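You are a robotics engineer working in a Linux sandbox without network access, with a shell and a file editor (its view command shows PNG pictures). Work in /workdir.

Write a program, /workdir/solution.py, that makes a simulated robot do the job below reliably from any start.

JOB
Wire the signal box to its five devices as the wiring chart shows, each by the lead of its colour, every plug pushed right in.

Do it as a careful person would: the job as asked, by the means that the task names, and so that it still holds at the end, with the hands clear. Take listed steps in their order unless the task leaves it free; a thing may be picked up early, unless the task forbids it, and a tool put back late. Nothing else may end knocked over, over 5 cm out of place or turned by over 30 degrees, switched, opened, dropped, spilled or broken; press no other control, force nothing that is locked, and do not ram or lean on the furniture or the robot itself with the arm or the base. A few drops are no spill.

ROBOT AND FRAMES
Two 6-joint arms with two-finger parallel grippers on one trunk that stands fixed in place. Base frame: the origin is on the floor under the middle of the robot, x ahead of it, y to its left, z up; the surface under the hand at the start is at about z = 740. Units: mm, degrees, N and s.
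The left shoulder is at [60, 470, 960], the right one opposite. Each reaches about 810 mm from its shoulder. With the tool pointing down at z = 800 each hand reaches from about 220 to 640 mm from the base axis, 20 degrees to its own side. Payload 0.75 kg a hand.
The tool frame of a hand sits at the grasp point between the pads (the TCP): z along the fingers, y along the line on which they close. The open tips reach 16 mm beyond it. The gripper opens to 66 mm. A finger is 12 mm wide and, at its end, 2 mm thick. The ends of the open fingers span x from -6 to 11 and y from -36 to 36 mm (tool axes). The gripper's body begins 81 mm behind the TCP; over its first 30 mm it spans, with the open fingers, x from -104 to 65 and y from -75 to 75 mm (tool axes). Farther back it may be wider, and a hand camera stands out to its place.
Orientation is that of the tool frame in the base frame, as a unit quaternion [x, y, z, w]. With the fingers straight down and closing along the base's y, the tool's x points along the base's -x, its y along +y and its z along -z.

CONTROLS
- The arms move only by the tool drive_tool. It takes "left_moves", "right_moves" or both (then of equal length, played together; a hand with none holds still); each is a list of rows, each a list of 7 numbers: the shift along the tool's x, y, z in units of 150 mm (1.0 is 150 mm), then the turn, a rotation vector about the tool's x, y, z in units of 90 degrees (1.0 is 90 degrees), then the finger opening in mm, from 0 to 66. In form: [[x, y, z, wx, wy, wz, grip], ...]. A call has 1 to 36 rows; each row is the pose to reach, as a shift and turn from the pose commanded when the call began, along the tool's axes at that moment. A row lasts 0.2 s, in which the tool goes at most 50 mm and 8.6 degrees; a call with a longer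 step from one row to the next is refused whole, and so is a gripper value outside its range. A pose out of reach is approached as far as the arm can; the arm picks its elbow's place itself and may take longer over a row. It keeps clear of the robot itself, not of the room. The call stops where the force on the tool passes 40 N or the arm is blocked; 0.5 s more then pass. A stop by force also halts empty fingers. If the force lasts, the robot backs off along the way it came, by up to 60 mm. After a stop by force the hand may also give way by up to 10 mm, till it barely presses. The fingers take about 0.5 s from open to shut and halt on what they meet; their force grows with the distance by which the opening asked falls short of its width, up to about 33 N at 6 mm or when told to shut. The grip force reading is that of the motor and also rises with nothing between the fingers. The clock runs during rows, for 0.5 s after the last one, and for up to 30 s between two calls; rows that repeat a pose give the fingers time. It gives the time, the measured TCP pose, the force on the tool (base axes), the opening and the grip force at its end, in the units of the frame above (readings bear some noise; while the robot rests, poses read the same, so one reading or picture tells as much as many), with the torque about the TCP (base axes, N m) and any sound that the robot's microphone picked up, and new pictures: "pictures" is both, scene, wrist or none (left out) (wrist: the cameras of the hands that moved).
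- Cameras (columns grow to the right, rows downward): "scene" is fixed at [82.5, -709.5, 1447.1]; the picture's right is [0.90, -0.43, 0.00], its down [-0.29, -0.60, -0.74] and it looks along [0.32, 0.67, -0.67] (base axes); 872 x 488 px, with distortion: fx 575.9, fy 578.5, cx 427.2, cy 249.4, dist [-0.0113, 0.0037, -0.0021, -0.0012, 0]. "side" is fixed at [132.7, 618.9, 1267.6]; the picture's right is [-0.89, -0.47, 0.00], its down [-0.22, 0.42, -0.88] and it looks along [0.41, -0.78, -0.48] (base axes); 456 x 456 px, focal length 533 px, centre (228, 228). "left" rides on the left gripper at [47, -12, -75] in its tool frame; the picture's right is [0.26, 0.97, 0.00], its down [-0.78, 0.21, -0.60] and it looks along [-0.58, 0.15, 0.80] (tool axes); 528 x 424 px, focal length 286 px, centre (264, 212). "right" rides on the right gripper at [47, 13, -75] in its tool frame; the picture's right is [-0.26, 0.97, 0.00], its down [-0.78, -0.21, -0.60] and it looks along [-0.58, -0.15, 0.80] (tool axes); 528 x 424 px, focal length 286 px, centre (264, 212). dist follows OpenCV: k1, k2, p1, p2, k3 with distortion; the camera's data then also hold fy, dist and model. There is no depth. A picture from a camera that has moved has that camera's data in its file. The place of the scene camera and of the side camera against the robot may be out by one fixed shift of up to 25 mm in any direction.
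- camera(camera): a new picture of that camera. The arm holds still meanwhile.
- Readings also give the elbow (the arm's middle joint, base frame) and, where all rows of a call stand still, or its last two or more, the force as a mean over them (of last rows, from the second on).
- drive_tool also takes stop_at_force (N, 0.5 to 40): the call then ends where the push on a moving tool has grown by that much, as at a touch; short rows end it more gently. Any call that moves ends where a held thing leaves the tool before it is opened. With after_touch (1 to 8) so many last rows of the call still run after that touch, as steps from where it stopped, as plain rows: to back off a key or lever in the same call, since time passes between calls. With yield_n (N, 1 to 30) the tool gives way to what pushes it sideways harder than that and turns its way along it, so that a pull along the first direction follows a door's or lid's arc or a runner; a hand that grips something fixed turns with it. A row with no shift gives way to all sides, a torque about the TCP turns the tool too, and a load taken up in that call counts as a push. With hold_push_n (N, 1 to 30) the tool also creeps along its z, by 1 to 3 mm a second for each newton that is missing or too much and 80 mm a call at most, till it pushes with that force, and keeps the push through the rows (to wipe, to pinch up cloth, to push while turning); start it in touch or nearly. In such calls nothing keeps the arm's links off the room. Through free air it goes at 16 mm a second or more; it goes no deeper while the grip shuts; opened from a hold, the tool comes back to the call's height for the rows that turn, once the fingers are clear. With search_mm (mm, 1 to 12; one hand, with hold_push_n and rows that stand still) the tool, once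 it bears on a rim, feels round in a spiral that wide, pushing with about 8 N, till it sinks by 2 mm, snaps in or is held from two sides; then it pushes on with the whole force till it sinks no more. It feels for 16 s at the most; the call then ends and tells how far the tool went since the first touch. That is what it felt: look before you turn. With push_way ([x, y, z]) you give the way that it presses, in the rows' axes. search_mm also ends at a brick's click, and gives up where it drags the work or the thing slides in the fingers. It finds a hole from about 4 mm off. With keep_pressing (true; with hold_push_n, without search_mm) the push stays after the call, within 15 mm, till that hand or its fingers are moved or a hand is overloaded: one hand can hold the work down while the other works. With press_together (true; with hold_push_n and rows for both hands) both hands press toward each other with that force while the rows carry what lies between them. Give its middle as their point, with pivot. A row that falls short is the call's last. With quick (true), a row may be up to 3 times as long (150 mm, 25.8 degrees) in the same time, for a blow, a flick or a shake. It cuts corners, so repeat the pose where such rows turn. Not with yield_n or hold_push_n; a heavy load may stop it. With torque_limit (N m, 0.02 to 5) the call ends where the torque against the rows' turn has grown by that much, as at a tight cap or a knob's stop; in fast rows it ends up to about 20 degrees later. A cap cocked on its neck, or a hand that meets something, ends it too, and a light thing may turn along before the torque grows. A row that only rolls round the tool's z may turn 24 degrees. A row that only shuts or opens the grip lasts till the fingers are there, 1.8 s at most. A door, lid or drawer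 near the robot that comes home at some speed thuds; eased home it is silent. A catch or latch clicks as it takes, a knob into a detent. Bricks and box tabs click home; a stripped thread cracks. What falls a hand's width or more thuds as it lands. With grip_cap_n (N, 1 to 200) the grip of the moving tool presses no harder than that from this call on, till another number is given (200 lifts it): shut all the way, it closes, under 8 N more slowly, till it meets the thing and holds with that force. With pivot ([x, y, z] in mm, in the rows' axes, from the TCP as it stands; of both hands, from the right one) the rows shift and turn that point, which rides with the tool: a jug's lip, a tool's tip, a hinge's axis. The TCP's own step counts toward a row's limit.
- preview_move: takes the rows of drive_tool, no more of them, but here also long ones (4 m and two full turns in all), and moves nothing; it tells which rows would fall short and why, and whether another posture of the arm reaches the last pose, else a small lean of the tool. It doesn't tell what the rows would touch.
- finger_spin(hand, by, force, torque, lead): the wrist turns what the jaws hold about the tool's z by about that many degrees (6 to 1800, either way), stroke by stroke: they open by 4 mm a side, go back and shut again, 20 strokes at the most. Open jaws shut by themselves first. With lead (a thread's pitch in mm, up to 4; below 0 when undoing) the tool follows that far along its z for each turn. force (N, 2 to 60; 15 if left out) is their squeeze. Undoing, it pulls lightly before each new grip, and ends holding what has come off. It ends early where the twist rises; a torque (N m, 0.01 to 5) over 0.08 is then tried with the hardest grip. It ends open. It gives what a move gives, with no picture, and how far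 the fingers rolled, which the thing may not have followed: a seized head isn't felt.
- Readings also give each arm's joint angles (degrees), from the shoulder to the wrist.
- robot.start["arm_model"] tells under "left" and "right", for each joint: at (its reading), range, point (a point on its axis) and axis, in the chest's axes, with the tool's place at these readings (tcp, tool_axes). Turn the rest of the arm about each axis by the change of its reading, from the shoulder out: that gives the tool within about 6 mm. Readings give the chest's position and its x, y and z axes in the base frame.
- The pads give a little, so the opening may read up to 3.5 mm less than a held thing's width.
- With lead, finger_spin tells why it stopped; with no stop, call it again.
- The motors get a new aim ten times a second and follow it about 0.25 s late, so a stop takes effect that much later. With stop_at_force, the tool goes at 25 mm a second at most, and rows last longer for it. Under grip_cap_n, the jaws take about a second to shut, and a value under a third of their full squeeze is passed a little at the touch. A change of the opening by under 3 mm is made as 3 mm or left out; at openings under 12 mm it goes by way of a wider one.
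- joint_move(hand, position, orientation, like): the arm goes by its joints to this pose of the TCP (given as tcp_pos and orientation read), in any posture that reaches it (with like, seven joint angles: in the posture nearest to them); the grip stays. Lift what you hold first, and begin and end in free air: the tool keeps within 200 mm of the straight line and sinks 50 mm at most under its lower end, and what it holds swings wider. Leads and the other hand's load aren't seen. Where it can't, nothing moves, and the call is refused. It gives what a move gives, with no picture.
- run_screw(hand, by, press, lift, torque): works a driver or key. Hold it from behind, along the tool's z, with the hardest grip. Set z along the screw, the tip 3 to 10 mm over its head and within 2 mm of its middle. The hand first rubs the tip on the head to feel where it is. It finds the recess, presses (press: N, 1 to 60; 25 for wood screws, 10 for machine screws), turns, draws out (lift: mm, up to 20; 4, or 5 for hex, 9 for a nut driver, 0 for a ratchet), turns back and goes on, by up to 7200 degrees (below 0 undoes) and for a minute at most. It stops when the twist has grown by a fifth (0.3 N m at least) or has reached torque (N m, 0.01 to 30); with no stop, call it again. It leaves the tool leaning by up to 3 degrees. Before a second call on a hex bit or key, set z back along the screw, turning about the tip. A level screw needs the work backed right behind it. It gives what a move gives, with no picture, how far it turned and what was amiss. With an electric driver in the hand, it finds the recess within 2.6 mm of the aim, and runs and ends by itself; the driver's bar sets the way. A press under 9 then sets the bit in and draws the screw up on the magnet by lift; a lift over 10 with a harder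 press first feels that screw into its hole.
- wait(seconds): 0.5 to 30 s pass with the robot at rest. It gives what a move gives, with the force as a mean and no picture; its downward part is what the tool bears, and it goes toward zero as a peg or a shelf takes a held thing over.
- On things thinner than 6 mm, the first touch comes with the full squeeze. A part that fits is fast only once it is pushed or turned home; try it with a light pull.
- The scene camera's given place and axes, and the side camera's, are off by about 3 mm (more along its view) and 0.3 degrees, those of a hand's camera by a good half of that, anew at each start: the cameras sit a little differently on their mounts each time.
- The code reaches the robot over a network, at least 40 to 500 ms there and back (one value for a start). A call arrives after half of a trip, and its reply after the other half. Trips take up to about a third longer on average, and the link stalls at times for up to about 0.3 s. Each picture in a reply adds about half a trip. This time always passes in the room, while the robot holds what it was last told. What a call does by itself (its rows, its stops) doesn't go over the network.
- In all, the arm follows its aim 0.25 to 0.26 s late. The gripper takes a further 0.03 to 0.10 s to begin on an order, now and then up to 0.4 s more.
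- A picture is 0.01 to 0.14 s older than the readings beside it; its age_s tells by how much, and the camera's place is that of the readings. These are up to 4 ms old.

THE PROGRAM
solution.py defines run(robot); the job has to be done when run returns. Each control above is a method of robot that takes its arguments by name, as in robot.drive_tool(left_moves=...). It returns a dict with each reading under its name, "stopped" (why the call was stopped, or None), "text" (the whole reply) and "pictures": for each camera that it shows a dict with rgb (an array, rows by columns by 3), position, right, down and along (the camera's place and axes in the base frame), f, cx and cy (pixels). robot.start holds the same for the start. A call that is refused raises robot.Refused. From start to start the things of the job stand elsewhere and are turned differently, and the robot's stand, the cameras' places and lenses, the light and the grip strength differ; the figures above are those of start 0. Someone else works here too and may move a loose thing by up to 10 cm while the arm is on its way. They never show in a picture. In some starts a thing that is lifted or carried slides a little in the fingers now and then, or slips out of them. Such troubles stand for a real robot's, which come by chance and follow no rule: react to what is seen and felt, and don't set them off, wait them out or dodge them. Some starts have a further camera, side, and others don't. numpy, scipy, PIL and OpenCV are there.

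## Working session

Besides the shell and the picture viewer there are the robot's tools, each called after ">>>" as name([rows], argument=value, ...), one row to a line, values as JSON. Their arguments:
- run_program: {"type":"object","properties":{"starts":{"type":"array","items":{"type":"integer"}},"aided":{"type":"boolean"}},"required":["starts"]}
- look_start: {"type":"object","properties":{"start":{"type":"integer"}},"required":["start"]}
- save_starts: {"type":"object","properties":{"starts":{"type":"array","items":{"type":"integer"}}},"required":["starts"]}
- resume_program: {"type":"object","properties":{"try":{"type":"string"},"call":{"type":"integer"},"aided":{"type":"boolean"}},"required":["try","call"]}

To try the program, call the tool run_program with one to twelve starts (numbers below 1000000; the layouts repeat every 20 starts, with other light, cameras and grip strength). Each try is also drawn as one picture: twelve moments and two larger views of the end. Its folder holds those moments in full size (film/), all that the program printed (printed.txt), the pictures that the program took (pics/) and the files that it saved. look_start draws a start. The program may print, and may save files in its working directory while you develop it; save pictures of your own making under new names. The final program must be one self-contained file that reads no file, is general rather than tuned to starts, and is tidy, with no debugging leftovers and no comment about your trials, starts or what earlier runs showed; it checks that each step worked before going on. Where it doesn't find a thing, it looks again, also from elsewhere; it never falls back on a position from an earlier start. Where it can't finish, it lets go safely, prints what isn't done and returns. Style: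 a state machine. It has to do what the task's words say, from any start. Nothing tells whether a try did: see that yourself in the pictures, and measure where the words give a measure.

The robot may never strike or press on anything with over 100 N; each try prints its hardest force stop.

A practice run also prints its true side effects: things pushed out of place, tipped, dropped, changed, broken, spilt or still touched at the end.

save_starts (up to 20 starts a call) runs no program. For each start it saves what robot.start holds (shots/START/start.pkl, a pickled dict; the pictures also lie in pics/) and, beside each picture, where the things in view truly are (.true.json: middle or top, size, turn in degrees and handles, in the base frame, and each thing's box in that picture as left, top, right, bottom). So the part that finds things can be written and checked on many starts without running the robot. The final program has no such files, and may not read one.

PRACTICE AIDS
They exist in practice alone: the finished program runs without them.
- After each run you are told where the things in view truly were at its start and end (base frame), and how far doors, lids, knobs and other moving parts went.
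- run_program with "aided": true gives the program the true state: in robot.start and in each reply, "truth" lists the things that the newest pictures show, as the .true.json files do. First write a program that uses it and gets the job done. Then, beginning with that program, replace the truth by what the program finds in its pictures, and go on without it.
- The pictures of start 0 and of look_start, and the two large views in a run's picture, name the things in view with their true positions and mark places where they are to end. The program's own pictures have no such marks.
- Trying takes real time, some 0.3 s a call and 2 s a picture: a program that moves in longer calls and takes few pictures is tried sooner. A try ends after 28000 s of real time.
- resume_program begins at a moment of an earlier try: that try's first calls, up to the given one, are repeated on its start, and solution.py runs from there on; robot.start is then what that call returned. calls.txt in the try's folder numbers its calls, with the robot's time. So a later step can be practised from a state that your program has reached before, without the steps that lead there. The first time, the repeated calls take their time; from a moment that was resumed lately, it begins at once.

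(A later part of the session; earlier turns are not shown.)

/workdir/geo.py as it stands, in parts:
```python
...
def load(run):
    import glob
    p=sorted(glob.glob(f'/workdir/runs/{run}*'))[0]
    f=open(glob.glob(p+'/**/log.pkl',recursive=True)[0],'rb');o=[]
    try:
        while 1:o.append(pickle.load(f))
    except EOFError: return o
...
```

```bash
cd /workdir && cat src/f_job.py
```

```text
# ------------------------------------------------------------------ the job

OUTLOOKS = {  # x, y, z, heading and tilt of the hand
    'left': [(400, 200, 900, 0, 10), (400, 60, 930, -15, 5), (430, 110, 860, -5, 20)],
    'right': [(400, -420, 900, 0, 10), (400, -270, 930, 15, 5), (400, -130, 890, 10, 15), (335, -140, 1010, 5, 22)]}
CHART_OUTLOOKS = [(370, -130, 1000, 15, 22), (370, -130, 1000, -5, 22), (400, -90, 1020, 25, 25), (400, -190, 1020, -10, 25)]
RESTS = {'left': (330, 330, 1000, 0, 10), 'right': (330, -420, 1000, 0, 10)}
FINGER_REACH = 18.5     # of the closed tips below the grasp point
HAND_CORNERS = np.array([(x, side * y, z) for x, y, z in ((-104, 25, -81), (65, 25, -81), (0, 75, -81), (-6, 16, 18))
                         for side in (-1, 1)])
TRIES = 8
PROBES = sorted((1.3 * np.array([0, .87 * i, j + i % 2 / 2]) for i in range(-3, 4) for j in range(-4, 5)),
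                key=lambda offset: np.hypot(1.3 * offset[1], offset[2]))


def grasp_pose(plug, tilt, where=HOLDS[0]):
    R = hand_axes(plug.heading, tilt)
    return plug.along(where) + R[:, 2] * (FINGER_REACH - PLUG_HALF) / R[2, 2], R


def outlook_pose(outlook):
    return np.array(outlook[:3], float), hand_axes(*outlook[3:])


class Job:
    """The state machine: each state does one step, checks it and returns the next state."""

    def __init__(self, robot):
        self.robot = robot
        self.arms = [Arm(robot, 'left'), Arm(robot, 'right')]
        self.row, self.bench = Row(self.arms), Bench()
        self.wanted, self.seated = {}, set()        # the colour for each socket; the sockets that are done
        self.count = Counter()
        self.arm = self.arms[0]                     # the arm at work; the other one rests
        self.plug = self.socket = self.spot = self.tilt = self.where = self.held = self.hole = None

    def run(self):
        state = self.survey
        while state:
            try:
                state = state()
            except (Trouble, self.robot.Refused):
                state = self.recover if self.again('trouble', 40) else None
        self.finish()

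    # ---- helpers

    def again(self, what, limit):
        """Counts a try; tells whether it is within the limit."""
        self.count[what] += 1
        return self.count[what] <= limit

    def use(self, arm):
        if arm is not self.arm:
            self.arm.move(*outlook_pose(RESTS[self.arm.side]))
            self.arm = arm

    def look(self, p, R):
        self.arm.opening = WIDE
        view = self.arm.move(p, R, picture=True)
        view.split_colours()
        return view

    def study(self, view):
        """Improves the calibration and the knowledge of the table by a view."""
        self.row.measure(view)
        self.row.adjust((1, .5))
        self.bench.note(view, self.row.face, {self.wanted[s] for s in self.open_sockets()},
                        [self.home(s) for s in self.wanted])

    def open_sockets(self):
        return [s for s in self.wanted if s not in self.seated]

    def home(self, socket):
        """The plug as it sits when right in."""
        return Plug(self.wanted[socket], self.row.socket(socket) - X * (PLUG_TIP - PIN_LENGTH), np.eye(3))

    def arm_near(self, point):
        return min(self.arms, key=lambda arm: abs(arm.chain.points[1, 1] - point[1]))

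    def clear_of_row(self, p, R):
        """Whether the hand keeps off the housings, their knobs and the lamp's tower."""
        x, y, z = (p + HAND_CORNERS @ R.T - [self.row.face, self.row.y['LAMP'], TABLE]).T
        return np.all((x < -3) | (x < 22) & (z > 86) | (z > np.where(np.abs(y) < 55, 163, 116)))

    def tilt_for(self, arm, plugs, where=HOLDS[0]):
        """A tilt at which the arm can hold a plug in all these poses, or None."""
        for tilt in (20, 24, 13, 30, 5):
            poses = [grasp_pose(plug, tilt, where) for plug in plugs]
            if all(self.clear_of_row(p, R) and arm.reaches(p, R) and arm.reaches(p - 80 * R[:, 2], R) for p, R in poses):
                return tilt
        return None

    def overhangs(self, socket, point):
        """Whether a plug in the socket is in the way of fingers at the point."""
        return point[0] > self.row.face - 70 and abs(point[1] - self.row.socket(socket)[1]) < 48

    def hindered(self, plug, where=HOLDS[0]):
        """Whether leads or other plugs are in the way of the fingers."""
        fingers = [plug.along(where) + side * 13 * plug.axes[:, 1] for side in (-1, 1)]
        return (plug.crowding[where] > .07 or any(self.overhangs(s, plug.along(where)) for s in self.seated)
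                or any(np.linalg.norm(other.along(along) - finger) < 10 for other in self.bench.plugs
                       if other is not plug and other.sure for along in (7, 17) for finger in fingers))

    def cost(self, plug, socket):
        """Short ways come first, and those that leave the other plugs free."""
        def relayed(plug, socket):
            return self.tilt_for(self.arm_near(self.row.socket(socket)), [plug]) is None
        others = [p for p in self.bench.plugs if p is not plug and p.sure]
        mates = [(p, s) for p in others for s in self.open_sockets() if s != socket and p.colour == self.wanted[s] == plug.colour]
        return (np.linalg.norm(plug.middle - self.row.socket(socket)) + 120 * self.count[socket] + 400 * (not plug.sure)
                + 150 * (relayed(plug, socket) + any(relayed(*mate) for mate in mates)) + 200 * self.hindered(plug)
                + 300 * sum(self.overhangs(socket, p.along(HOLDS[0])) for p in others))

    def holding(self):
        return self.arm.opening == SHUT and self.arm.width > (12 if self.where == HOLDS[0] else 1)

    def check_hold(self):
        if not self.holding():
            raise Trouble('the plug has slipped out')

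    def steer(self, tip, force=0, **options):
        """Brings the pin's end to a place with the plug square to the row, pushing it on with a force."""
        R = self.held.axes.T
        return self.arm.move(tip - R @ self.held.along(PLUG_TIP), R, press=(force * X, tip) if force else None, **options)

    def tip(self):
        """The pin's end, counted from the socket's mouth."""
        return self.held.carried(*self.arm.pose()).along(PLUG_TIP) - self.hole

    def gap(self, socket, view):
        """How far the plug stands out of the socket; None if none is seen there."""
        home = self.home(socket)
        patch = Patch(view, home, covered=0)
        plug = patch.fit(home, (5, 1, .5, 0, 1, 3))
        return home.middle[0] - plug.middle[0] if patch.shares(plug)[0] > .75 else None

    # ---- states

    def survey(self):
        """Finds the box and the devices and calibrates both arms on them."""
        if not self.again('survey', 4):
            return None
        shift = (self.count['survey'] - 1) * np.array([-12, 20 * (-1) ** self.count['survey'], 10, 0, 0])
        for arm in self.arms:
            self.use(arm)
            for outlook in OUTLOOKS[arm.side]:
                self.row.search(self.look(*outlook_pose(outlook + shift)))
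        if not self.row.y:
            return self.survey
        self.row.calibrate()
        if len(self.row.y) < len(UNITS):
            for view in self.row.views:
                self.row.search(view, calibrated=True)
            self.row.calibrate()
        fitting = [sum((self.row.misses(v) < 1.5).sum() for v in self.row.views if v.arm is arm) for arm in self.arms]
        if len(self.row.y) < len(UNITS) or min(fitting) < 15:
            return self.survey
        for view in self.row.views:
            self.bench.note(view, self.row.face, set(HUES), [])
        return self.learn_wiring

    def learn_wiring(self):
        """Reads the chart, from further places if need be."""
        votes, view = {}, self.row.views[-1]
        for outlook in CHART_OUTLOOKS + [None]:
            read_chart(view, self.row.face, votes)
            wiring = wiring_from(votes)
            if wiring:
                self.wanted = {socket: colour for colour, sockets in wiring.items() for socket in sockets}
                return self.choose
            view = outlook and self.look(*outlook_pose(outlook))
        return None

    def choose(self):
        """Picks the next plug and its socket."""
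        sockets = [s for s in self.open_sockets() if self.count[s] < TRIES]
        pairs = [(p, s) for p in self.bench.plugs for s in sockets if p.colour == self.wanted[s]]
        if not pairs:
            return self.search if sockets and self.again('search', 6) else self.inspect
        self.plug, self.socket = min(pairs, key=lambda pair: self.cost(*pair))
        return self.approach

    def search(self):
        """Looks over the table for the plugs that are missing, from other places each time."""
        missing = [s for s in self.open_sockets() if self.count[s] < TRIES]
        middle = np.mean([self.row.socket(s)[1] for s in self.wanted if self.wanted[s] == self.wanted[missing[0]]])
        x, z, heading = [(350, 930, 0), (420, 880, 20), (300, 900, -20)][(self.count['search'] - 1) % 3]
        for y in sorted(range(-520, 300, 115), key=lambda y: abs(y - middle)):
            self.use(self.arm_near((x, y)))
            self.study(self.look(*outlook_pose((x, y, z, heading, 5))))
            if any(p.sure and p.colour == self.wanted[s] for p in self.bench.plugs for s in missing):
                break
        return self.choose

    def approach(self):
        """Takes a close look at the plug."""
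        plug, owner = self.plug, self.arm_near(self.row.socket(self.socket))
        options = ((arm, where, self.tilt_for(arm, [plug], where))
                   for where in HOLDS for arm in sorted(self.arms, key=lambda arm: arm is not owner))
        arm, where, tilt = next((option for option in options if option[2]), (None,) * 3)
        if arm is None or not self.again((self.socket, 'looks'), 3 * TRIES):
            self.bench.plugs.remove(plug)
            self.count[self.socket] += 1
            return self.choose
        self.use(arm)
        p, R = grasp_pose(plug, tilt, where)
        view = self.look(p - 85 * R[:, 2], R)
        self.study(view)
        self.bench.plugs = [p for p in self.bench.plugs if p is not plug or p.view is view]
        seen = [p for p in self.bench.plugs if p.colour == plug.colour and p.view is view and p.sure
                and np.linalg.norm(p.middle - plug.middle) < 25 and abs(wrap(p.heading - plug.heading)) < 30]
        if not seen:
            return self.choose
        self.plug = min(seen, key=lambda p: np.linalg.norm(p.middle - plug.middle))
        return self.plan

    def plan(self):
        """Decides between taking the plug to its socket and laying it at a better place first."""
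        arm, plug, home = self.arm, self.plug, self.home(self.socket)
        owner, patient = self.arm_near(home.middle), self.count[self.socket, 'shifts'] < 3
        self.where, self.spot = HOLDS[0], None
        self.tilt = self.tilt_for(arm, [plug, home]) if arm is owner else None
        if self.tilt and not (patient and self.hindered(plug)):
            return self.grasp
        self.count[self.socket, 'shifts'] += 1
        for where in sorted(HOLDS, key=lambda where: self.hindered(plug, where)):
            if not self.tilt_for(arm, [plug], where):
                continue
            for spot in self.bench.spots(plug, self.row.face):
                laid = Plug(plug.colour, spot, np.eye(3))
                self.tilt = self.tilt_for(arm, [laid, plug], where)
                if self.tilt and self.tilt_for(owner, [laid, home]):
                    self.where, self.spot = where, laid
                    return self.grasp
        self.count[self.socket] += 1
        return self.choose

    def grasp(self):
        """Sets the fingers down astride the plug and closes them."""
        arm, plug = self.arm, self.plug
        on_table = plug in self.bench.plugs
        p, R = grasp_pose(plug, self.tilt, self.where)
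        arm.opening = NARROW
        for back in (45, 28, 18, 4):
            arm.move(p - back * R[:, 2], R, step=15.)
        arm.move(p, R, press=(-5 * Z, p) if on_table else None)
        height = arm.pose()[0][2] - p[2]
        if height < 8:
            arm.grip(SHUT)
        if not self.holding() or arm.width > (16.8 if self.spot is None else 24):
            self.count[self.socket] += 1
            return self.let_go
        p, R = arm.pose()
        middle = plug.middle + R[:, 1] * ((p - plug.along(self.where)) @ R[:, 1])
        self.held = Plug(plug.colour, middle, turn(Z * np.degrees(np.arctan2(-R[0, 1], R[1, 1])))).within(p, R)
        if not on_table:
            self.hole = self.row.socket(self.socket)
            return self.push
        self.bench.plugs.remove(plug)
        if self.where != HOLDS[0]:
            arm.move(p + 3 * Z, R)
            arm.move(p + 3 * Z - 35 * plug.axes[:, 0], R, step=10.)
        arm.back_off(70)
        self.check_hold()
        return self.carry if self.spot is None else self.lay_down

    def lay_down(self):
        """Lays the plug on the chosen spot."""
        R = self.held.axes.T
        p = self.spot.middle - R @ self.held.middle
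        for height in (65, 20, 6):
            self.arm.move(p + height * Z, R, step=25.)
        self.arm.move(p, R, press=(-2 * Z, p))
        self.arm.grip(NARROW)
        self.arm.relax()
        self.arm.back_off(45)
        self.study(self.look(p - 110 * R[:, 2], R))
        return self.choose

    def let_go(self):
        """Opens the fingers, rises and looks at what lies there."""
        self.arm.grip(NARROW)
        self.arm.relax()
        self.arm.back_off(50)
        p, R = self.arm.pose()
        self.study(self.look(p - 50 * R[:, 2], R))
        return self.choose

    def carry(self):
        """Brings the plug before its socket, over the leads already plugged."""
        self.count[self.socket] += 1
        self.count['aims'] = 0
        self.steer(self.row.socket(self.socket) + (-40, 0, 35), step=25.)
        self.check_hold()
        return self.aim

    def aim(self):
        """Measures the plug in the fingers and the socket in one picture."""
        self.count['aims'] += 1
        view = self.steer(self.row.socket(self.socket) - 26 * X, step=15., picture=True)
        self.check_hold()
        view.split_colours()
        self.row.measure(view)
        self.row.adjust((1, .5))
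        self.hole = self.row.socket_seen(self.socket, view)
        expected = self.held.carried(view.hand, view.hand_axes)
        patch = Patch(view, expected, covered=0)
        plug = patch.fit(expected, (3, 2, 1, 0, 2, 4))
        if self.count['aims'] > 1 or np.linalg.norm(plug.middle - expected.middle) > 3:
            plug = patch.fit(plug, (6, 2, 4, 0, 6, 4))
        self.held = plug.within(view.hand, view.hand_axes)
        gripped = view.hand + view.hand_axes[:, 2] * (FINGER_REACH - PLUG_HALF) - plug.along(HOLDS[0])
        if patch.shares(plug)[0] < .8 or np.linalg.norm(gripped) > 8 or self.count['aims'] > 3:
            return self.put_aside
        return self.feel

    def feel(self):
        """Tries the pin at the socket, and around it if it meets the face."""
        for offset in PROBES[:5 * self.count['aims'] ** 2]:
            for depth in (-15, -9, -4, 3):
                self.steer(self.hole + offset + depth * X, step=6.)
            self.check_hold()
            for force in (6, 11):
                self.steer(self.hole + offset + (self.tip()[0] + 1) * X, force)
                if self.tip()[0] > 4:
                    return self.push
        return self.aim

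    def push(self):
        """Pushes the plug along its axis, harder by steps, until it snaps home."""
        line, snapped = self.tip() * (Y + Z), self.arm.heard('snap')
        try:
            for force in (12, 16, 20, 23, 26, 29):
                if snapped:
                    break
                self.steer(self.hole + line + (self.tip()[0] + 1) * X, force)
                snapped = self.arm.heard('snap')
        except Trouble:
            pass
        return self.release

    def release(self):
        """Lets go of the plug and looks whether it is right in."""
        self.arm.relax()
        self.arm.grip(NARROW)
        self.arm.back_off(45)
        p, R = grasp_pose(self.home(self.socket), self.tilt)
        view = self.look(p - 80 * R[:, 2] - 15 * X, R)
        self.study(view)
        return self.judge(self.socket, view) or self.choose

    def judge(self, socket, view):
        """Notes whether the socket is done; returns the state that pushes again if its plug stands out."""
        gap = self.gap(socket, view)
        self.seated.discard(socket)
        if gap is not None and gap < 2:
            self.seated.add(socket)
        elif gap is not None and self.again((socket, 'pushes'), 4):
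            self.plug = self.home(socket).moved(np.r_[-gap, np.zeros(5)])
            self.socket, self.where, self.spot = socket, HOLDS[0], None
            self.tilt = self.tilt_for(self.arm, [self.plug]) or 24
            return self.grasp
        return None

    def put_aside(self):
        """Takes the plug away from the row to lay it down."""
        p, R = self.arm.pose()
        self.arm.move(p - X * max(0, p[0] - self.row.face + 70), R, step=10.)
        self.arm.move(np.r_[self.arm.pose()[0][:2], max(p[2], TABLE + 85)], R)
        plug = self.held.carried(*self.arm.pose())
        laid = (Plug(plug.colour, spot, np.eye(3)) for spot in self.bench.spots(plug, self.row.face))
        R = self.held.axes.T
        self.spot = next((p for p in laid if self.arm.reaches(p.middle - R @ self.held.middle, R)), None)
        return self.lay_down if self.spot else self.let_go

    def recover(self):
        """Frees the hand after a step that went wrong."""
        self.arm.relax()
        if not self.wanted:
            self.arm.back_off(40)
            return self.survey
        if self.holding() and self.held and self.again(('aside', self.socket, self.count[self.socket]), 1):
            return self.put_aside
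        return self.let_go

    def inspect(self):
        """Looks once more at every plug, since later leads may have pulled at it."""
        if not self.again('inspect', 5):
            return None
        done = set(self.seated)
        unseen = sorted(done, key=lambda s: self.row.socket(s)[1], reverse=self.arm is self.arms[0])
        while unseen:
            first = self.row.socket(unseen[0])
            self.use(self.arm_near(first))
            group = [s for s in unseen if abs(self.row.socket(s)[1] - first[1]) < 85 and self.arm_near(self.row.socket(s)) is self.arm]
            view = self.look(np.mean([self.row.socket(s) for s in group], axis=0) + (-100, 0, 95), hand_axes(0, 15))
            self.row.measure(view)
            self.row.adjust((1, .5))
            for socket in group:
                gap = self.gap(socket, view)
                if gap is None or gap > 2:
                    p, R = grasp_pose(self.home(socket), 24)
                    close = self.look(p - 80 * R[:, 2] - 15 * X, R)
                    self.study(close)
                    state = self.judge(socket, close)
                    if state:
                        return state
                unseen.remove(socket)
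        return None if self.seated == done else self.choose

    def finish(self):
        """Clears the hands and tells what is not done."""
        try:
            self.arm.grip(WIDE if self.arm.opening else NARROW)
            self.arm.back_off(30)
            self.arm.move(*outlook_pose(RESTS[self.arm.side]))
        except (Trouble, self.robot.Refused) as trouble:
            print('The hand could not go back to its rest: %s' % trouble)
        if not self.wanted:
            print('Not done: nothing is wired, as the box, the devices or the chart could not be made out.')
        for socket in self.open_sockets():
            print('Not done: the %s lead is not plugged into %s.' % (self.wanted[socket], socket))


def run(robot):
    Job(robot).run()
```

```bash
cd /workdir && cat src/d_chart.py mk.sh dev.py log.py off.py show.py; ls runs; ls runs/012_start0 | head -20
```

```text
# ------------------------------------------------------------------ the chart

def read_chart(view, face, votes):
    """Reads what stands at the two ends of each coloured line; keeps the best match of each pair in votes."""
    middle = np.array([face + 210, view.t[1], TABLE + 160])
    down = turn(Y * 30) @ -Z
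    gray = view.flatten(view.gray, middle, -Y, down, 900, 500)
    paper = .6 * np.percentile(view.gray, 95)
    for colour in HUES:
        tint = view.flatten(view.tint[colour], middle, -Y, down, 900, 500)
        count, labels, boxes, _ = cv2.connectedComponentsWithStats(np.uint8(tint > .4))
        for label in (k for k in range(1, count) if boxes[k, 2] > 110 and boxes[k, 3] < .5 * boxes[k, 2]):
            rows, columns = np.nonzero(labels == label)
            slope = np.degrees(np.arctan(np.polyfit(columns, rows, 1)[0]))
            for names, end, middle_at, width in ((PORTS, columns.min(), -29, 60), (DEVICES, columns.max(), 58, 150)):
                at = float(end), float(rows[np.abs(columns - end) < 6].mean())
                M = cv2.getRotationMatrix2D(at, slope, 1)
                M[:, 2] += np.array([width / 2 - middle_at, 24]) - at
                field = cv2.warpAffine(gray, M, (width, 48))
                for name in names if np.median(field) > paper else ():
                    votes[colour, name] = max(votes.get((colour, name), 0), text_match(field, name.center(3)))


def text_match(field, text):
    best = 0
    for height in np.geomspace(15, 30, 11):
        for stretch in (.92, 1, 1.08):
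            ink = cv2.GaussianBlur(lettering(text, height, stretch * height / CAP * text_width(text), 1.), (0, 0), 1)
            if ink.shape[1] < field.shape[1]:
                best = max(best, likeness(field, -ink).max())
    return best


def wiring_from(votes):
    """Each colour's port and device, or None while the chart is not read beyond doubt."""
    wiring = {colour: [] for colour in HUES}
    for names in (PORTS, DEVICES):
        table = np.array([[votes.get((colour, name), 0) for name in names] for colour in HUES])
        rows, columns = linear_sum_assignment(-table)
        if table[rows, columns].min() < .78 or (table.argmax(1) != columns).any():
            return None
        for colour, column in zip(HUES, columns):
            wiring[colour].append(names[column])
    return wiring


#!/bin/sh
cd /workdir; if [ "$1" = final ]; then cat src/*.py > solution.py; else cat src/*.py log.py dev.py $1 > solution.py; fi; python -m py_compile solution.py && wc -l solution.py


# ---- development tracing
import time as _time, traceback as _tb
np.set_printoptions(precision=1, suppress=True, linewidth=200, sign=' ')
TRACE = []
def _wrap_state(name):
    f = getattr(Job, name)
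    def g(self, *a):
        n0, t0 = self.robot.n, _time.process_time()
        try:
            r = f(self, *a)
        except Exception as e:
            print('%3d %s TROUBLE %r' % (self.robot.n - 1, name, e))
            if not isinstance(e, Trouble): print(_tb.format_exc())
            raise
        a = self.arm; x = ''
        if name == 'survey': x = '%s %s %s' % (self.row.face, {k: round(float(v), 1) for k, v in self.row.y.items()}, [(p.colour[0], *np.int32(p.middle[:2]).tolist(), int(p.heading), int(p.sure)) for p in self.bench.plugs])
        if name == 'learn_wiring': x = str(self.wanted)
        if name in ('choose', 'approach') and self.plug and r is not None and r.__name__ in ('approach', 'plan'): x = '%s->%s %s %.0f own %.2f bare %.2f spill %.2f crowd %s' % (self.plug.colour, self.socket, self.plug.middle[:2], self.plug.heading, self.plug.own, self.plug.bare, self.plug.spill, np.array(list(self.plug.crowding.values())) * 100)
        if name == 'plan': x = 'tilt %s where %s spot %s' % (self.tilt, self.where, self.spot and self.spot.middle)
        if name == 'grasp': x = 'w %.1f' % a.width
        if name == 'aim': x = 'hole %s held %s %s' % (self.hole - self.row.socket(self.socket), self.held.middle, turn_vector(hand_axes(0, self.tilt) @ self.held.axes))
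        if name in ('feel', 'push'): x = 'tip %s F %s snap %s' % (self.tip(), a.force, a.heard('snap'))
        print('%3d %s %-8s %2d calls %4.1fs > %s  %s' % (self.robot.n - 1, a.side[0], name, self.robot.n - n0, _time.process_time() - t0, r and r.__name__, x))
        return r
    g.__name__ = name
    setattr(Job, name, g)
for _n in 'survey learn_wiring choose search approach plan grasp lay_down let_go carry aim feel push release put_aside recover inspect'.split():
    _wrap_state(_n)
_gap = Job.gap
def _g(self, s, v):
    r = _gap(self, s, v); print('      gap', s, r if r is None else round(r, 1)); return r
Job.gap = _g
_move = Arm.move
def _m(self, p, R, press=None, step=35., picture=False):
    p0 = self.pose()[0]
    r = _move(self, p, R, press, step, picture); at, Ra = self.pose()
    TRACE.append(dict(n=self.robot.n - 1, side=self.side, p0=p0, p=p, e=at - p, er=turn_vector(Ra @ R.T), F=self.force, press=press and press[0], way=self.way.copy(), sag=self.sag.copy(), q=self.q, snap=self.heard('snap'), w=self.width,
                      tip=JOB.tip() if JOB.held is not None and JOB.hole is not None else None, socket=JOB.socket, errors=self.errors.copy(), face=JOB.row.face))
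    return r
Arm.move = _m
def run(robot):
    global JOB
    JOB = Job(Log(robot))
    try: JOB.run()
    finally:
        pickle.dump(TRACE, open('trace.pkl', 'wb')); print('END', sorted(JOB.seated), dict(JOB.count))
import pickle
class Log:
    def __init__(s,robot):
        s.r=robot; s.start=robot.start; s.Refused=robot.Refused; s.n=0; s.f=open('log.pkl','wb'); s._w('start',{},robot.start)
    def _w(s,name,kw,r):
        pickle.dump((name,kw,r),s.f); s.f.flush(); s.n+=1
    def __getattr__(s,name):
        def call(**kw):
            r=getattr(s.r,name)(**kw); s._w(name,kw,r); return r
        return call
"""offline helpers"""
import sys,glob,time
import geo
from geo import load,save,grid,up,lab
src=''.join(open(f).read() for f in sorted(glob.glob('/workdir/src/*.py')))
exec(compile(src,'sol','exec'))
np.set_printoptions(precision=2,suppress=True,linewidth=220,sign=' ')
import __main__
class FakeArm:
    def __init__(s,start,side):
        s.side=side;s.chain=Chain(start,side);s.errors=np.zeros(15)
        s.joint_error,s.mount_error,s.aim_error,s.stand_error=np.split(s.errors,[6,9,12])
    def read(s,r):
        q=np.array(r[s.side+'_joint angles'])[Chain.JOINTS]
        s.q=s.chain.inverse(np.array(r[s.side+'_tcp_pos']),from_quaternion(r[s.side+'_orientation']),q)
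def views_of(L):
    arms={s:FakeArm(L[0][2],s) for s in('left','right')};V={}
    for i,(n,kw,r) in enumerate(L):
        if 'left_tcp_pos' in r:
            for a in arms.values(): a.read(r)
        for c in r.get('pictures',{}):
            if c in arms and i: V[i]=View(arms[c],r['pictures'][c]);V[i].truth=r.get('truth',[]);V[i].i=i
    return arms,V
import sys
from geo import *
L=load(sys.argv[1]); ims=[]
crop=None;k=1;n=3
for a in sorted(sys.argv[2:],key=lambda a:"=" not in a):
    if a.startswith('c='): crop=[int(x) for x in a[2:].split(',')];continue
    if a.startswith('k='): k=float(a[2:]);continue
    if a.startswith('n='): n=int(a[2:]);continue
    i,_,cam=a.partition(':');P=L[int(i)][2]['pictures']
    cam=cam or [c for c in P if c in('left','right')][0]
    im=P[cam]['rgb']
    if cam in('left','right'): im=im[::-1,::-1]
    if crop: im=im[crop[1]:crop[3],crop[0]:crop[2]]
    ims.append(lab(up(im,k) if k!=1 else im,a))
save('z',grid(ims,n))
002_start0
003_start0
004_start0
005_start0
005_start16
005_start3
005_start9
006_start0
007_start0
008_start0
009_start0
009_start1
009_start14
010_start1
010_start14
011_start0
011_start1
011_start14
012_start0
012_start1
012_start14
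calls.txt
film
film.png
log.pkl
pics
printed.txt
solution.py
trace.pkl
```

```bash
cd /workdir && cut -c1-170 runs/012_start0/printed.txt | head -170
```

```text
  8 r survey    8 calls 18.0s > learn_wiring  546.8689872351051 {'DOOR': 148.8, 'CHUCK': 59.9, 'LAMP': -365.8, 'STOP': -441.3, 'BOX': -120.5, 'AIR': -290.7} [('g', 508, 1
  8 r learn_wiring  0 calls  3.1s > choose  {'4': 'red', 'STOP': 'red', '5': 'orange', 'LAMP': 'orange', '3': 'yellow', 'DOOR': 'yellow', '1': 'green', 'CHUCK': 'green', 
  8 r choose    0 calls  0.1s > approach  red->STOP [ 501.9 -393. ] -24 own 0.97 bare 0.03 spill 0.04 crowd [ 0.   0.   0.1  0. ]
  9 r approach  1 calls  0.5s > plan  red->STOP [ 501.9 -392.9] -23 own 0.98 bare 0.02 spill 0.04 crowd [ 0.  0.  0.  0.]
  9 r plan      0 calls  0.0s > grasp  tilt 20 where -9.5 spot None
 17 r grasp     8 calls  0.0s > carry  w 15.0
 18 r carry     1 calls  0.0s > aim  
 19 r aim       1 calls  0.2s > feel  hole [ 0.  -0.4  0.2] held [-11.9  -0.6  16.4] [ 0.1 -6.3  0.5]
 49 r feel     30 calls  0.2s > aim  tip [ 0.1 -3.1 -1.5] F [-7.6 -0.2 -8.1] snap False
 50 r aim       1 calls  0.2s > feel  hole [ 0.  -0.5  0.1] held [-12.3  -0.3  16.4] [ 0.1 -8.9  2.2]
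170 r feel     120 calls  0.8s > aim  tip [ 0.3  0.3 -4.6] F [-4.2  1.7 -5.3] snap False
171 r aim       1 calls  0.2s > feel  hole [ 0.  -0.6 -0.1] held [-10.7   0.3  14. ] [ -0.  -12.4   5. ]
441 r feel     270 calls  1.9s > aim  tip [-0.7  2.7  3.2] F [-10.6  -1.2  -3.1] snap False
442 r aim       1 calls  0.2s > put_aside  hole [ 0.  0.  0.] held [-10.7  -0.2  14.8] [  0.2 -12.6   3. ]
444 r put_aside  2 calls  0.0s > lay_down  
452 r lay_down  8 calls  0.5s > choose  
452 r choose    0 calls  0.1s > approach  orange->5 [ 451.3 -186.4] 26 own 0.99 bare 0.01 spill 0.06 crowd [ 0.1  0.3  0.7  0. ]
453 r approach  1 calls  0.5s > plan  orange->5 [ 451.8 -185.1] 26 own 0.99 bare 0.01 spill 0.05 crowd [ 0.  0.  0.  0.]
453 r plan      0 calls  0.0s > grasp  tilt 20 where -9.5 spot None
461 r grasp     8 calls  0.1s > carry  w 14.8
462 r carry     1 calls  0.0s > aim  
463 r aim       1 calls  0.2s > feel  hole [ 0.  -0.2 -0.5] held [-10.5  -0.   15.2] [-0.1 -1.2 -0.4]
469 r feel      6 calls  0.0s > push  tip [ 5.4  0.3  0.5] F [-20.8  -6.1   3.9] snap False
470 r push      1 calls  0.0s > release  tip [ 9.1  0.1  0.7] F [-13.1  -1.1   0.5] snap True
      gap 5 -0.5
474 r release   4 calls  0.3s > choose  
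474 r choose    0 calls  0.1s > approach  blue->AIR [ 446.3 -254.1] -23 own 0.98 bare 0.02 spill 0.05 crowd [ 0.  0.  0.  0.]
475 r approach  1 calls  0.4s > plan  blue->AIR [ 442.7 -276.3] -34 own 0.98 bare 0.02 spill 0.04 crowd [ 0.  0.  0.  0.]
475 r plan      0 calls  0.0s > grasp  tilt 20 where -9.5 spot None
483 r grasp     8 calls  0.1s > carry  w 15.0
484 r carry     1 calls  0.0s > aim  
485 r aim       1 calls  0.1s > feel  hole [ 0.  0.  0.] held [-9.   0.1 14.2] [-0.  -1.2  0.5]
503 r feel     18 calls  0.1s > push  tip [ 4.7  0.5  1.4] F [-9.4  1.6  1.9] snap False
505 r push      2 calls  0.0s > release  tip [ 10.5   0.7   1.2] F [-17.4  -4.    0.4] snap True
      gap AIR -1.5
509 r release   4 calls  0.4s > choose  
509 r choose    0 calls  0.1s > approach  yellow->3 [470.2 -22.5] -10 own 0.98 bare 0.02 spill 0.05 crowd [ 0.2  0.1  0.8  0. ]
510 r approach  1 calls  0.5s > plan  yellow->3 [470.  -20.7] -10 own 0.99 bare 0.01 spill 0.05 crowd [ 0.  0.  0.  0.]
510 r plan      0 calls  0.0s > grasp  tilt 20 where -9.5 spot None
518 r grasp     8 calls  0.0s > carry  w 15.0
519 r carry     1 calls  0.0s > aim  
520 r aim       1 calls  0.2s > feel  hole [ 0.  -0.8  0.2] held [-9.3 -0.6 14.5] [ 0.1 -0.6  0.6]
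532 r feel     12 calls  0.1s > push  tip [ 5.   1.   0.3] F [-17.7  -5.5   2.4] snap False
534 r push      2 calls  0.0s > release  tip [ 10.1   0.9   0.7] F [-12.9   0.1  -3.1] snap True
      gap 3 -0.9
538 r release   4 calls  0.5s > choose  
538 r choose    0 calls  0.1s > approach  red->STOP [ 452.3 -458.8] 21 own 0.98 bare 0.02 spill 0.05 crowd [  0.   49.5   0.   98.3]
539 r approach  1 calls  0.5s > plan  red->STOP [ 453.3 -457.3] 21 own 0.97 bare 0.02 spill 0.04 crowd [  0.   52.9   0.   99.6]
539 r plan      0 calls  0.0s > grasp  tilt 20 where -9.5 spot None
547 r grasp     8 calls  0.0s > carry  w 14.8
548 r carry     1 calls  0.0s > aim  
549 r aim       1 calls  0.2s > feel  hole [ 0.  -0.1  0.1] held [-5.1 -0.5 15.8] [-0.6 -0.6 -0.2]
579 r feel     30 calls  0.2s > push  tip [ 5.1 -0.   1.2] F [-18.4  -0.2   3.9] snap False
580 r push      1 calls  0.0s > release  tip [ 8.9  0.2  1.5] F [-16.7  -0.4  -0.1] snap True
      gap STOP -1.0
584 r release   4 calls  0.4s > choose  
584 r choose    0 calls  0.0s > approach  green->CHUCK [ 508.1  166.8] -4 own 0.91 bare 0.07 spill 0.04 crowd [ 0.  0.  0.  0.]
586 l approach  2 calls  0.5s > plan  green->CHUCK [ 509.4  167.6] -3 own 0.94 bare 0.06 spill 0.04 crowd [ 0.  0.  0.  0.]
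586 l plan      0 calls  0.0s > grasp  tilt 20 where -9.5 spot None
594 l grasp     8 calls  0.1s > carry  w 15.0
595 l carry     1 calls  0.0s > aim  
596 l aim       1 calls  0.2s > feel  hole [ 0.  -0.1  0. ] held [-15.6   0.4  14.3] [-0.1 -4.3  0.9]
602 l feel      6 calls  0.0s > push  tip [ 6.8  0.1  0.8] F [-17.9  10.    2.2] snap False
606 l push      4 calls  0.0s > release  tip [ 11.9   0.6   0.5] F [-23.3   6.4  -2.4] snap True
      gap CHUCK -2.4
610 l release   4 calls  0.5s > choose  
610 l choose    0 calls  0.0s > approach  yellow->DOOR [ 481.2   44.7] -9 own 0.99 bare 0.01 spill 0.04 crowd [ 0.  0.  0.  0.]
611 l approach  1 calls  0.4s > choose  
611 l choose    0 calls  0.0s > approach  yellow->DOOR [ 484.    43.2] 26 own 0.99 bare 0.01 spill 0.04 crowd [ 0.   0.   1.3  0. ]
612 l approach  1 calls  0.3s > plan  yellow->DOOR [ 484.1   43.6] 27 own 0.99 bare 0.01 spill 0.04 crowd [ 0.  0.  0.  0.]
612 l plan      0 calls  0.0s > grasp  tilt 20 where -9.5 spot None
620 l grasp     8 calls  0.0s > carry  w 15.0
621 l carry     1 calls  0.0s > aim  
622 l aim       1 calls  0.2s > feel  hole [ 0.   0.   0.2] held [-10.6   0.9  13.4] [-0.5 -1.6  1.8]
628 l feel      6 calls  0.0s > push  tip [ 5.9  0.5 -0.2] F [-16.3   6.8   0.3] snap False
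631 l push      3 calls  0.0s > release  tip [10.9  1.  -0.2] F [-13.6   0.1  -1.4] snap True
      gap DOOR -1.3
635 l release   4 calls  0.5s > choose  
635 l choose    0 calls  0.0s > approach  blue->2 [ 418.1 -312.4] -24 own 0.98 bare 0.02 spill 0.04 crowd [ 0.   0.   0.1  0. ]
637 r approach  2 calls  0.3s > choose  
637 r choose    0 calls  0.0s > approach  blue->2 [ 464.4 -358.1] -17 own 0.98 bare 0.02 spill 0.05 crowd [ 0.  0.  0.  0.]
638 r approach  1 calls  0.3s > plan  blue->2 [ 464.1 -358.6] -18 own 0.98 bare 0.02 spill 0.04 crowd [ 0.  0.  0.  0.]
638 r plan      0 calls  0.0s > grasp  tilt 20 where -9.5 spot None
646 r grasp     8 calls  0.1s > carry  w 15.0
647 r carry     1 calls  0.0s > aim  
648 r aim       1 calls  0.2s > feel  hole [ 0.  0.  0.] held [-12.3   0.1  14.5] [ 0.  -1.4  1.5]
678 r feel     30 calls  0.2s > push  tip [ 5.5  1.1  0.9] F [-18.8  -8.2   0.9] snap False
680 r push      2 calls  0.0s > release  tip [ 10.6   1.4   0.9] F [-14.5  -0.5  -1.9] snap True
      gap 2 -1.0
684 r release   4 calls  0.4s > choose  
684 r choose    0 calls  0.0s > approach  orange->LAMP [451.5 -87.5] 44 own 0.99 bare 0.01 spill 0.03 crowd [  0.    3.5   0.1  13.4]
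685 r approach  1 calls  0.2s > plan  orange->LAMP [453.7 -87.8] 54 own 0.94 bare 0.02 spill 0.05 crowd [ 34.6  45.9  38.2  45.1]
685 r plan      0 calls  0.0s > grasp  tilt 20 where -9.5 spot [390. -80. 748.]
693 r grasp     8 calls  0.1s > lay_down  w 15.0
701 r lay_down  8 calls  0.4s > choose  
701 r choose    0 calls  0.0s > approach  orange->LAMP [ 449.5 -107.5] -0 own 0.97 bare 0.03 spill 0.06 crowd [  0.2   0.    5.7  14.8]
702 r approach  1 calls  0.2s > plan  orange->LAMP [ 449.4 -107.2] -1 own 0.98 bare 0.02 spill 0.05 crowd [ 0.   0.   5.5  0. ]
702 r plan      0 calls  0.0s > grasp  tilt 20 where -9.5 spot None
710 r grasp     8 calls  0.1s > carry  w 15.0
711 r carry     1 calls  0.0s > aim  
712 r aim       1 calls  0.2s > feel  hole [ 0.  -0.2  0.2] held [-12.1  -1.   14.1] [ 0.5 -0.7 -1.2]
717 r feel      5 calls  0.0s > push  tip [ 4.1  0.1  1.3] F [-13.2  -2.7   1.4] snap False
723 r push      6 calls  0.0s > release  tip [ 7.8 -0.6  0.9] F [-30.3  -0.2   1.8] snap False
      gap LAMP 4.3
727 r release   4 calls  0.4s > grasp  
734 r grasp     7 calls  0.0s > push  w 14.8
736 r push      2 calls  0.0s > release  tip [11.4  1.  -0. ] F [-29.   -3.5   3.9] snap True
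      gap LAMP -0.8
740 r release   4 calls  0.4s > choose  
740 r choose    0 calls  0.0s > approach  red->4 [ 489.1 -526.1] -50 own 0.95 bare 0.04 spill 0.05 crowd [ 0.   0.1  0.   0. ]
741 r approach  1 calls  0.3s > plan  red->4 [ 487.8 -525.7] -53 own 0.98 bare 0.02 spill 0.04 crowd [ 0.1  0.   0.   0. ]
741 r plan      0 calls  0.0s > grasp  tilt 20 where -9.5 spot None
747 grasp TROUBLE Trouble('the right arm was stopped in row 1 (right hand): the force on the tool passed its limit at 40 N (the readings are from after the stop); the com
748 r recover   1 calls  0.0s > put_aside  
750 r put_aside  2 calls  0.1s > lay_down  
758 r lay_down  8 calls  0.3s > choose  
758 r choose    0 calls  0.0s > approach  red->4 [ 482.  -390.2] 11 own 0.98 bare 0.02 spill 0.04 crowd [ 0.   0.   0.1  0. ]
759 r approach  1 calls  0.3s > plan  red->4 [ 481.9 -390.3] 11 own 0.98 bare 0.02 spill 0.04 crowd [ 0.  0.  0.  0.]
759 r plan      0 calls  0.0s > grasp  tilt 20 where -9.5 spot None
767 r grasp     8 calls  0.1s > carry  w 14.8
768 r carry     1 calls  0.0s > aim  
769 r aim       1 calls  0.2s > feel  hole [ 0.  -0.4  0.2] held [-10.8  -0.5  14.3] [ 0.6 -1.2  0.5]
775 r feel      6 calls  0.1s > push  tip [ 6.4  0.5  0.1] F [-20.4  -7.8   4.2] snap False
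776 r push      1 calls  0.0s > release  tip [ 10.6   0.9   0.3] F [-17.8  -6.4   0.6] snap True
      gap 4 -0.9
780 r release   4 calls  0.3s > choose  
780 r choose    0 calls  0.0s > approach  green->1 [ 514.5  233.9] 21 own 0.91 bare 0.08 spill 0.03 crowd [ 0.  0.  0.  0.]
782 l approach  2 calls  0.3s > plan  green->1 [ 514.5  234. ] 21 own 0.94 bare 0.06 spill 0.04 crowd [ 0.  0.  0.  0.]
782 l plan      0 calls  0.2s > grasp  tilt 20 where -9.5 spot [ 440.   40.  748.]
790 l grasp     8 calls  0.1s > lay_down  w 15.0
798 l lay_down  8 calls  0.3s > choose  
798 l choose    0 calls  0.0s > approach  green->1 [ 442.9   38.7] -17 own 0.97 bare 0.03 spill 0.09 crowd [ 25.2   0.   24.5   0. ]
799 l approach  1 calls  0.3s > plan  green->1 [ 442.8   36. ] -19 own 0.99 bare 0.01 spill 0.12 crowd [ 24.9   0.1  29.4   0. ]
799 l plan      0 calls  0.0s > grasp  tilt 20 where -31.0 spot [460. -10. 748.]
808 l grasp     9 calls  0.1s > lay_down  w 1.4
816 l lay_down  8 calls  0.4s > choose  
816 l choose    0 calls  0.0s > approach  green->1 [462.2 -25. ] -56 own 0.92 bare 0.08 spill 0.03 crowd [ 0.   0.   0.   0.1]
817 l approach  1 calls  0.3s > plan  green->1 [461.4 -26.9] -53 own 0.95 bare 0.05 spill 0.04 crowd [ 0.  0.  0.  0.]
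817 l plan      0 calls  0.0s > grasp  tilt 30 where -9.5 spot [360. -80. 748.]
825 l grasp     8 calls  0.1s > lay_down  w 14.8
833 l lay_down  8 calls  0.3s > choose  
833 l choose    0 calls  0.0s > approach  green->1 [401.  -84.3] -63 own 0.92 bare 0.06 spill 0.02 crowd [  0.    0.    0.   13.7]
835 r approach  2 calls  0.3s > plan  green->1 [399.1 -83.7] -54 own 0.96 bare 0.03 spill 0.04 crowd [ 0.  0.  0.  0.]
835 r plan      0 calls  0.0s > grasp  tilt 20 where -9.5 spot None
843 r grasp     8 calls  0.1s > carry  w 15.0
844 r carry     1 calls  0.0s > aim  
845 r aim       1 calls  0.2s > feel  hole [ 0.  0.  0.] held [-8.4 -0.7 13.4] [-0.2  1.4  1.7]
851 r feel      6 calls  0.1s > push  tip [ 6.6  0.6  1.6] F [-20.8 -11.    0.6] snap False
856 r push      5 calls  0.0s > release  tip [ 8.2  1.   2.3] F [-5.1 -5.7  0.7] snap False
      gap 1 2.1
860 r release   4 calls  0.4s > grasp  
867 r grasp     7 calls  0.0s > push  w 15.0
868 r push      1 calls  0.0s > release  tip [11.8  0.8 -0.2] F [-23.3 -13.6   0.9] snap True
      gap 1 -1.4
872 r release   4 calls  0.3s > choose  
872 r choose    0 calls  0.0s > inspect  
      gap STOP -0.9
      gap LAMP -0.7
      gap AIR -0.9
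      gap 5 -0.4
      gap 4 -0.7
      gap 3 0.0
      gap 2 -1.3
      gap 1 -1.8
      gap CHUCK -0.4
      gap DOOR -0.8
879 l inspect   7 calls  1.5s > None  
END ['1', '2', '3', '4', '5', 'AIR', 'CHUCK', 'DOOR', 'LAMP', 'STOP'] {'survey': 1, ('STOP', 'looks'): 2, 'STOP': 2, 'aims': 1, ('5', 'looks'): 1, '5': 1, ('AIR', 'looks'
```

```bash
cd /workdir && python show.py 012_start0 9 19 50 171 442 549 n=3 && python - <<'E'
import pickle,numpy as np
np.set_printoptions(precision=1,suppress=True,linewidth=220,sign=' ')
T=pickle.load(open('runs/012_start0/trace.pkl','rb'))
for t in T:
    if 9<t['n']<62: print(t['n'],'e',t['e'],'er',t['er'],'F',t['F'],'press',t['press'],'tip',t['tip'],'w',t['w'],'q',t['q'])
E
```

```text
10 e [ 0.8  0.3 -1.2] er [ 0.2  0.2 -0.3] F [-3.1 -0.8  2.8] press None tip None w 26.0 q [ 19.8  24.  115.  -31.1  29.7  71.2]
11 e [-1.2 -0.1 -1.4] er [ 0.1  0.3 -0.4] F [-6.4 -0.8  3.1] press None tip None w 26.0 q [ 19.3  26.7 114.5 -32.9  27.7  72.8]
12 e [-0.5  0.5 -0. ] er [ 0.4  0.5 -0.5] F [-5.3 -1.5  2.8] press None tip None w 26.0 q [ 18.8  28.3 113.6 -32.7  27.   72.5]
13 e [-0.4 -0.2  0.1] er [ 0.1  0.3 -0.3] F [-5.2 -0.6  2.8] press None tip None w 26.0 q [ 18.4  30.7 112.8 -35.   25.4  74.2]
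14 e [-1.2 -0.2  3. ] er [ 0.3  0.4 -0.7] F [-16.7  -1.2  19.1] press [-0. -0. -5.] tip None w 26.7 q [ 18.2  30.8 112.7 -34.6  25.4  74.2]
17 e [ 3.  -0.1  1.7] er [ 0.8 -0.5 -0.3] F [ 7.1  1.9 -3.4] press None tip None w 15.0 q [ 19.9  19.  115.7 -27.7  33.3  68.5]
18 e [-2.3 -0.5  0.9] er [ 0.6  0.2 -0.6] F [ 7.1  0.9 -3.4] press None tip None w 15.0 q [  6.3  15.5 120.9  -7.3  25.3  15.1]
19 e [-0.8 -0.4 -3.4] er [ 0.4  0.6 -0.2] F [-6.3 -1.2  2.4] press None tip None w 15.0 q [  6.2  23.4 117.9  -7.9  20.8  15.2]
20 e [ 0.7  1.3  0. ] er [ 0.6 -0.2 -0.3] F [-6.4 -1.4  1. ] press None tip [-14.3   1.3   0.2] w 15.0 q [  6.1  25.7 111.3  -5.9  30.1  13.8]
21 e [ 0.1  0.9  0.4] er [ 0.8 -0.1 -0.1] F [-6.7 -0.9  0.9] press None tip [-8.9  1.   0.5] w 15.0 q [  5.8  26.3 109.9  -5.2  30.8  12.7]
22 e [-0.3  0.9 -1. ] er [ 0.7 -0.2 -0.2] F [-6.7 -1.9  1.7] press None tip [-4.2  0.9 -0.8] w 15.0 q [  5.9  27.1 108.8  -5.5  31.   13.1]
23 e [-2.7  1.8 -0.2] er [ 0.6  0.2 -0. ] F [-11.4  -1.1   2.9] press None tip [ 0.2  1.9 -0.4] w 15.0 q [  6.   27.8 107.2  -5.6  32.5  13.1]
24 e [-0.6  1.5 -0.2] er [ 0.6  0.6  0.1] F [-17.1   0.3   4. ] press [ 6.  0.  0.] tip [ 0.4  1.7 -0.6] w 15.0 q [  5.9  27.9 106.9  -5.4  33.   12.7]
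25 e [-0.9  1.4 -0.2] er [ 0.4  0.5  0.1] F [-6.6  1.5 -4.7] press [ 11.   0.   0.] tip [ 0.4  1.5 -0.6] w 15.0 q [  6.   27.9 106.9  -5.9  32.9  13.2]
26 e [ 1.3  1.1  1.9] er [ 0.8 -0.  -0.3] F [ 8.   1.4 -3.2] press None tip [-13.7   1.    0.6] w 15.0 q [  5.9  25.7 111.   -5.3  30.5  13.2]
27 e [ 0.7  0.3 -0.3] er [ 0.5  0.  -0.4] F [-5.9 -0.4  1.2] press None tip [-8.3  0.2 -1.6] w 15.0 q [  5.9  26.7 109.6  -5.9  30.9  13.6]
28 e [ 0.2  1.4 -0.1] er [ 0.7  0.1 -0.3] F [-6.2 -0.6  1.2] press None tip [-3.8  1.4 -1.5] w 15.0 q [  6.   27.4 108.4  -5.6  31.6  13.3]
29 e [-2.8  1.4 -1.2] er [ 0.7  0.5 -0.2] F [-10.6  -0.7   2.6] press None tip [ 0.1  1.4 -2.8] w 15.0 q [  5.9  28.1 107.1  -5.3  32.4  12.9]
30 e [-0.9  1.  -0.9] er [ 0.8  0.6  0.1] F [ 1.4  0.4 -6.7] press [ 6.  0.  0.] tip [ 0.1  1.3 -2.5] w 15.0 q [  5.7  28.1 107.   -4.9  32.6  12.2]
31 e [-0.5  0.8 -0.5] er [ 0.6  0.5  0.1] F [-5.9  1.4 -5.1] press [ 11.   0.   0.] tip [ 0.5  1.  -2.1] w 15.0 q [  5.8  28.1 107.   -5.4  32.6  12.7]
32 e [ 1.3  0.3  1.8] er [ 0.6  0.  -0.3] F [ 7.5  1.3 -3.7] press None tip [-13.7   0.2   3. ] w 15.0 q [  5.9  25.4 110.9  -5.7  30.9  13.4]
33 e [ 0.4  0.4 -1.1] er [ 0.6  0.1 -0.2] F [-6.7 -1.2  3. ] press None tip [-8.6  0.4  0.1] w 15.0 q [  5.9  26.5 109.6  -5.6  31.2  13.1]
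34 e [ 0.9  1.3 -0.6] er [ 0.7 -0.2 -0.2] F [-6.8 -1.6  2. ] press None tip [-3.   1.3  0.9] w 15.0 q [  5.9  27.  108.5  -5.4  31.4  13. ]
35 e [-2.3  0.8 -1.2] er [ 0.7  0.1 -0. ] F [-10.1  -0.1   2.3] press None tip [ 0.7  1.   0.1] w 15.0 q [  5.8  27.7 107.3  -5.3  32.3  12.7]
36 e [-0.8  0.5 -1.1] er [ 0.6  0.3  0.1] F [-15.9  -0.2   1.1] press [ 6.  0.  0.] tip [ 0.8  0.7 -0. ] w 15.0 q [  5.8  27.8 107.   -5.4  32.7  12.6]
37 e [-0.8  0.3 -0.5] er [ 0.6  0.5  0.1] F [-15.    1.6  -6.1] press [ 11.   0.   0.] tip [ 0.9  0.5  0.5] w 15.0 q [  5.7  27.8 106.9  -5.3  33.   12.5]
38 e [ 0.9 -0.4  2. ] er [ 0.5  0.  -0.4] F [ 7.8  0.2 -2.8] press None tip [-14.2  -1.6   1.3] w 14.8 q [  5.7  25.6 111.1  -5.9  30.6  13.4]
39 e [-1.1 -0.3 -1.7] er [ 0.5  0.1 -0.5] F [-7.  -1.1  1.6] press None tip [-10.2  -1.6  -2.5] w 14.8 q [  5.7  26.6 110.   -5.9  30.7  13.5]
40 e [ 2.2  0.   0.4] er [ 0.6 -0.2 -0.1] F [-7.7 -0.8  1.3] press None tip [-1.8 -1.  -0.1] w 14.8 q [  5.6  27.3 108.2  -5.5  31.4  12.7]
41 e [-2.5  0.9 -0.6] er [ 0.6  0.4 -0.3] F [-12.6  -1.1   2.8] press None tip [ 0.4 -0.3 -1.5] w 14.8 q [  5.7  28.  107.1  -5.5  32.5  13. ]
42 e [-1.   1.  -0.7] er [ 0.9  0.4 -0.5] F [-4.7  1.1 -5.7] press [ 6.  0.  0.] tip [ 0.3 -0.2 -1.7] w 14.8 q [  5.6  28.  107.1  -5.   32.6  12.7]
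43 e [-0.8  0.9 -0.4] er [ 0.9  0.4 -0.4] F [-6.8  2.3 -5.1] press [ 11.   0.   0.] tip [ 0.4 -0.3 -1.4] w 14.8 q [  5.6  28.  107.1  -5.   32.6  12.6]
44 e [ 1.8 -2.   0.8] er [ 0.7  0.1 -0.7] F [ 7.1  0.2 -3.2] press None tip [-13.3  -3.4   1.4] w 14.8 q [  5.4  25.7 110.8  -5.5  30.9  13.2]
45 e [-0.1 -1.5  0.3] er [ 0.9 -0.1 -0.5] F [-6.9 -1.7  0.6] press None tip [-9.  -2.8  1. ] w 14.8 q [  5.4  26.2 110.   -5.1  30.9  12.6]
46 e [ 1.1 -2.1 -0.2] er [ 0.7 -0.3 -0.3] F [-6.9 -0.3  0.7] press None tip [-2.8 -3.2  0.6] w 14.8 q [  5.3  27.  108.6  -5.2  31.3  12.3]
47 e [-2.8 -1.8 -2. ] er [ 0.7  0.6 -0.6] F [-13.3  -1.2   3. ] press None tip [ 0.1 -3.1 -1.8] w 14.8 q [  5.3  28.  107.   -5.3  32.7  12.8]
48 e [-0.9 -1.7 -2.1] er [ 0.5  0.5 -0.6] F [ 2.   1.1 -7. ] press [ 6.  0.  0.] tip [ 0.1 -3.1 -1.7] w 14.8 q [  5.4  28.  107.1  -5.6  32.6  13.1]
49 e [-0.8 -1.5 -1.8] er [ 0.5  0.5 -0.9] F [-7.6 -0.2 -8.1] press [ 11.   0.   0.] tip [ 0.1 -3.1 -1.5] w 14.8 q [  5.5  28.  107.1  -5.9  32.7  13.6]
50 e [ 1.5 -1.4  1.1] er [ 0.8 -0.2 -0.6] F [ 7.7 -0.7 -3.6] press None tip [-24.5  -1.2   1.1] w 14.8 q [  5.8  24.2 113.8  -5.6  29.   13.6]
51 e [ 1.6 -0.6  1. ] er [ 0.7 -0.1 -0.3] F [-6.9 -1.7  1.2] press None tip [-13.3  -0.7   1. ] w 14.8 q [  5.8  26.6 108.5  -5.7  34.6  15. ]
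52 e [-0.3  0.  -0. ] er [ 0.6 -0.1 -0.3] F [-6.  -1.5  2. ] press None tip [-9.3 -0.  -0. ] w 14.8 q [  5.9  27.3 107.5  -5.8  35.   15.2]
53 e [ 0.8  1.3  0.3] er [ 0.9 -0.1 -0.3] F [-7.1 -0.6  1.1] press None tip [-3.2  1.3  0.4] w 14.8 q [  5.9  28.  106.   -5.3  35.7  14.8]
54 e [-2.6  1.3 -1.3] er [ 0.8  0.4  0.1] F [-13.   -1.1   2.9] press None tip [ 0.3  1.5 -1.5] w 14.8 q [  5.9  28.9 104.7  -5.3  36.6  14.3]
55 e [-0.8  1.1 -1.2] er [ 0.8  0.4  0.1] F [-6.6  0.2 -5.1] press [ 6.  0.  0.] tip [ 0.4  1.3 -1.4] w 14.8 q [  5.8  28.9 104.6  -5.2  36.6  14.2]
56 e [-0.5  0.8 -0.5] er [ 0.8  0.5  0.1] F [-17.1  -0.5  -5.9] press [ 11.   0.   0.] tip [ 0.8  1.1 -0.8] w 14.8 q [  5.8  28.9 104.4  -5.2  37.   14.1]
57 e [ 0.7 -0.9  2.1] er [ 0.9  0.  -0.4] F [ 7.9 -0.7 -3.9] press None tip [-14.3  -1.    0.8] w 14.8 q [  5.7  26.5 108.7  -5.4  34.6  14.8]
58 e [ 1.1 -0.8 -0.8] er [ 0.7 -0.1 -0.4] F [-6.2 -0.5  1.4] press None tip [-7.9 -0.9 -2.1] w 14.8 q [  5.8  27.7 107.2  -5.6  34.8  15. ]
59 e [ 1.1 -0.3 -0.3] er [ 0.7 -0.2 -0.4] F [-8.  -0.7  1.9] press None tip [-2.8 -0.4 -1.5] w 14.8 q [  5.8  28.3 106.   -5.8  35.4  15.2]
60 e [-2.9  0.6 -1. ] er [ 0.6  0.3 -0. ] F [-10.5  -0.3   2.6] press None tip [ 0.   0.7 -2.5] w 14.8 q [  5.9  29.  104.8  -5.7  36.3  14.8]
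61 e [-0.7  0.7 -0.4] er [ 0.7  0.5  0.1] F [-11.4   1.6  -5. ] press [ 6.  0.  0.] tip [ 0.2  0.9 -2. ] w 14.8 q [  5.8  29.  104.6  -5.4  36.8  14.3]
```

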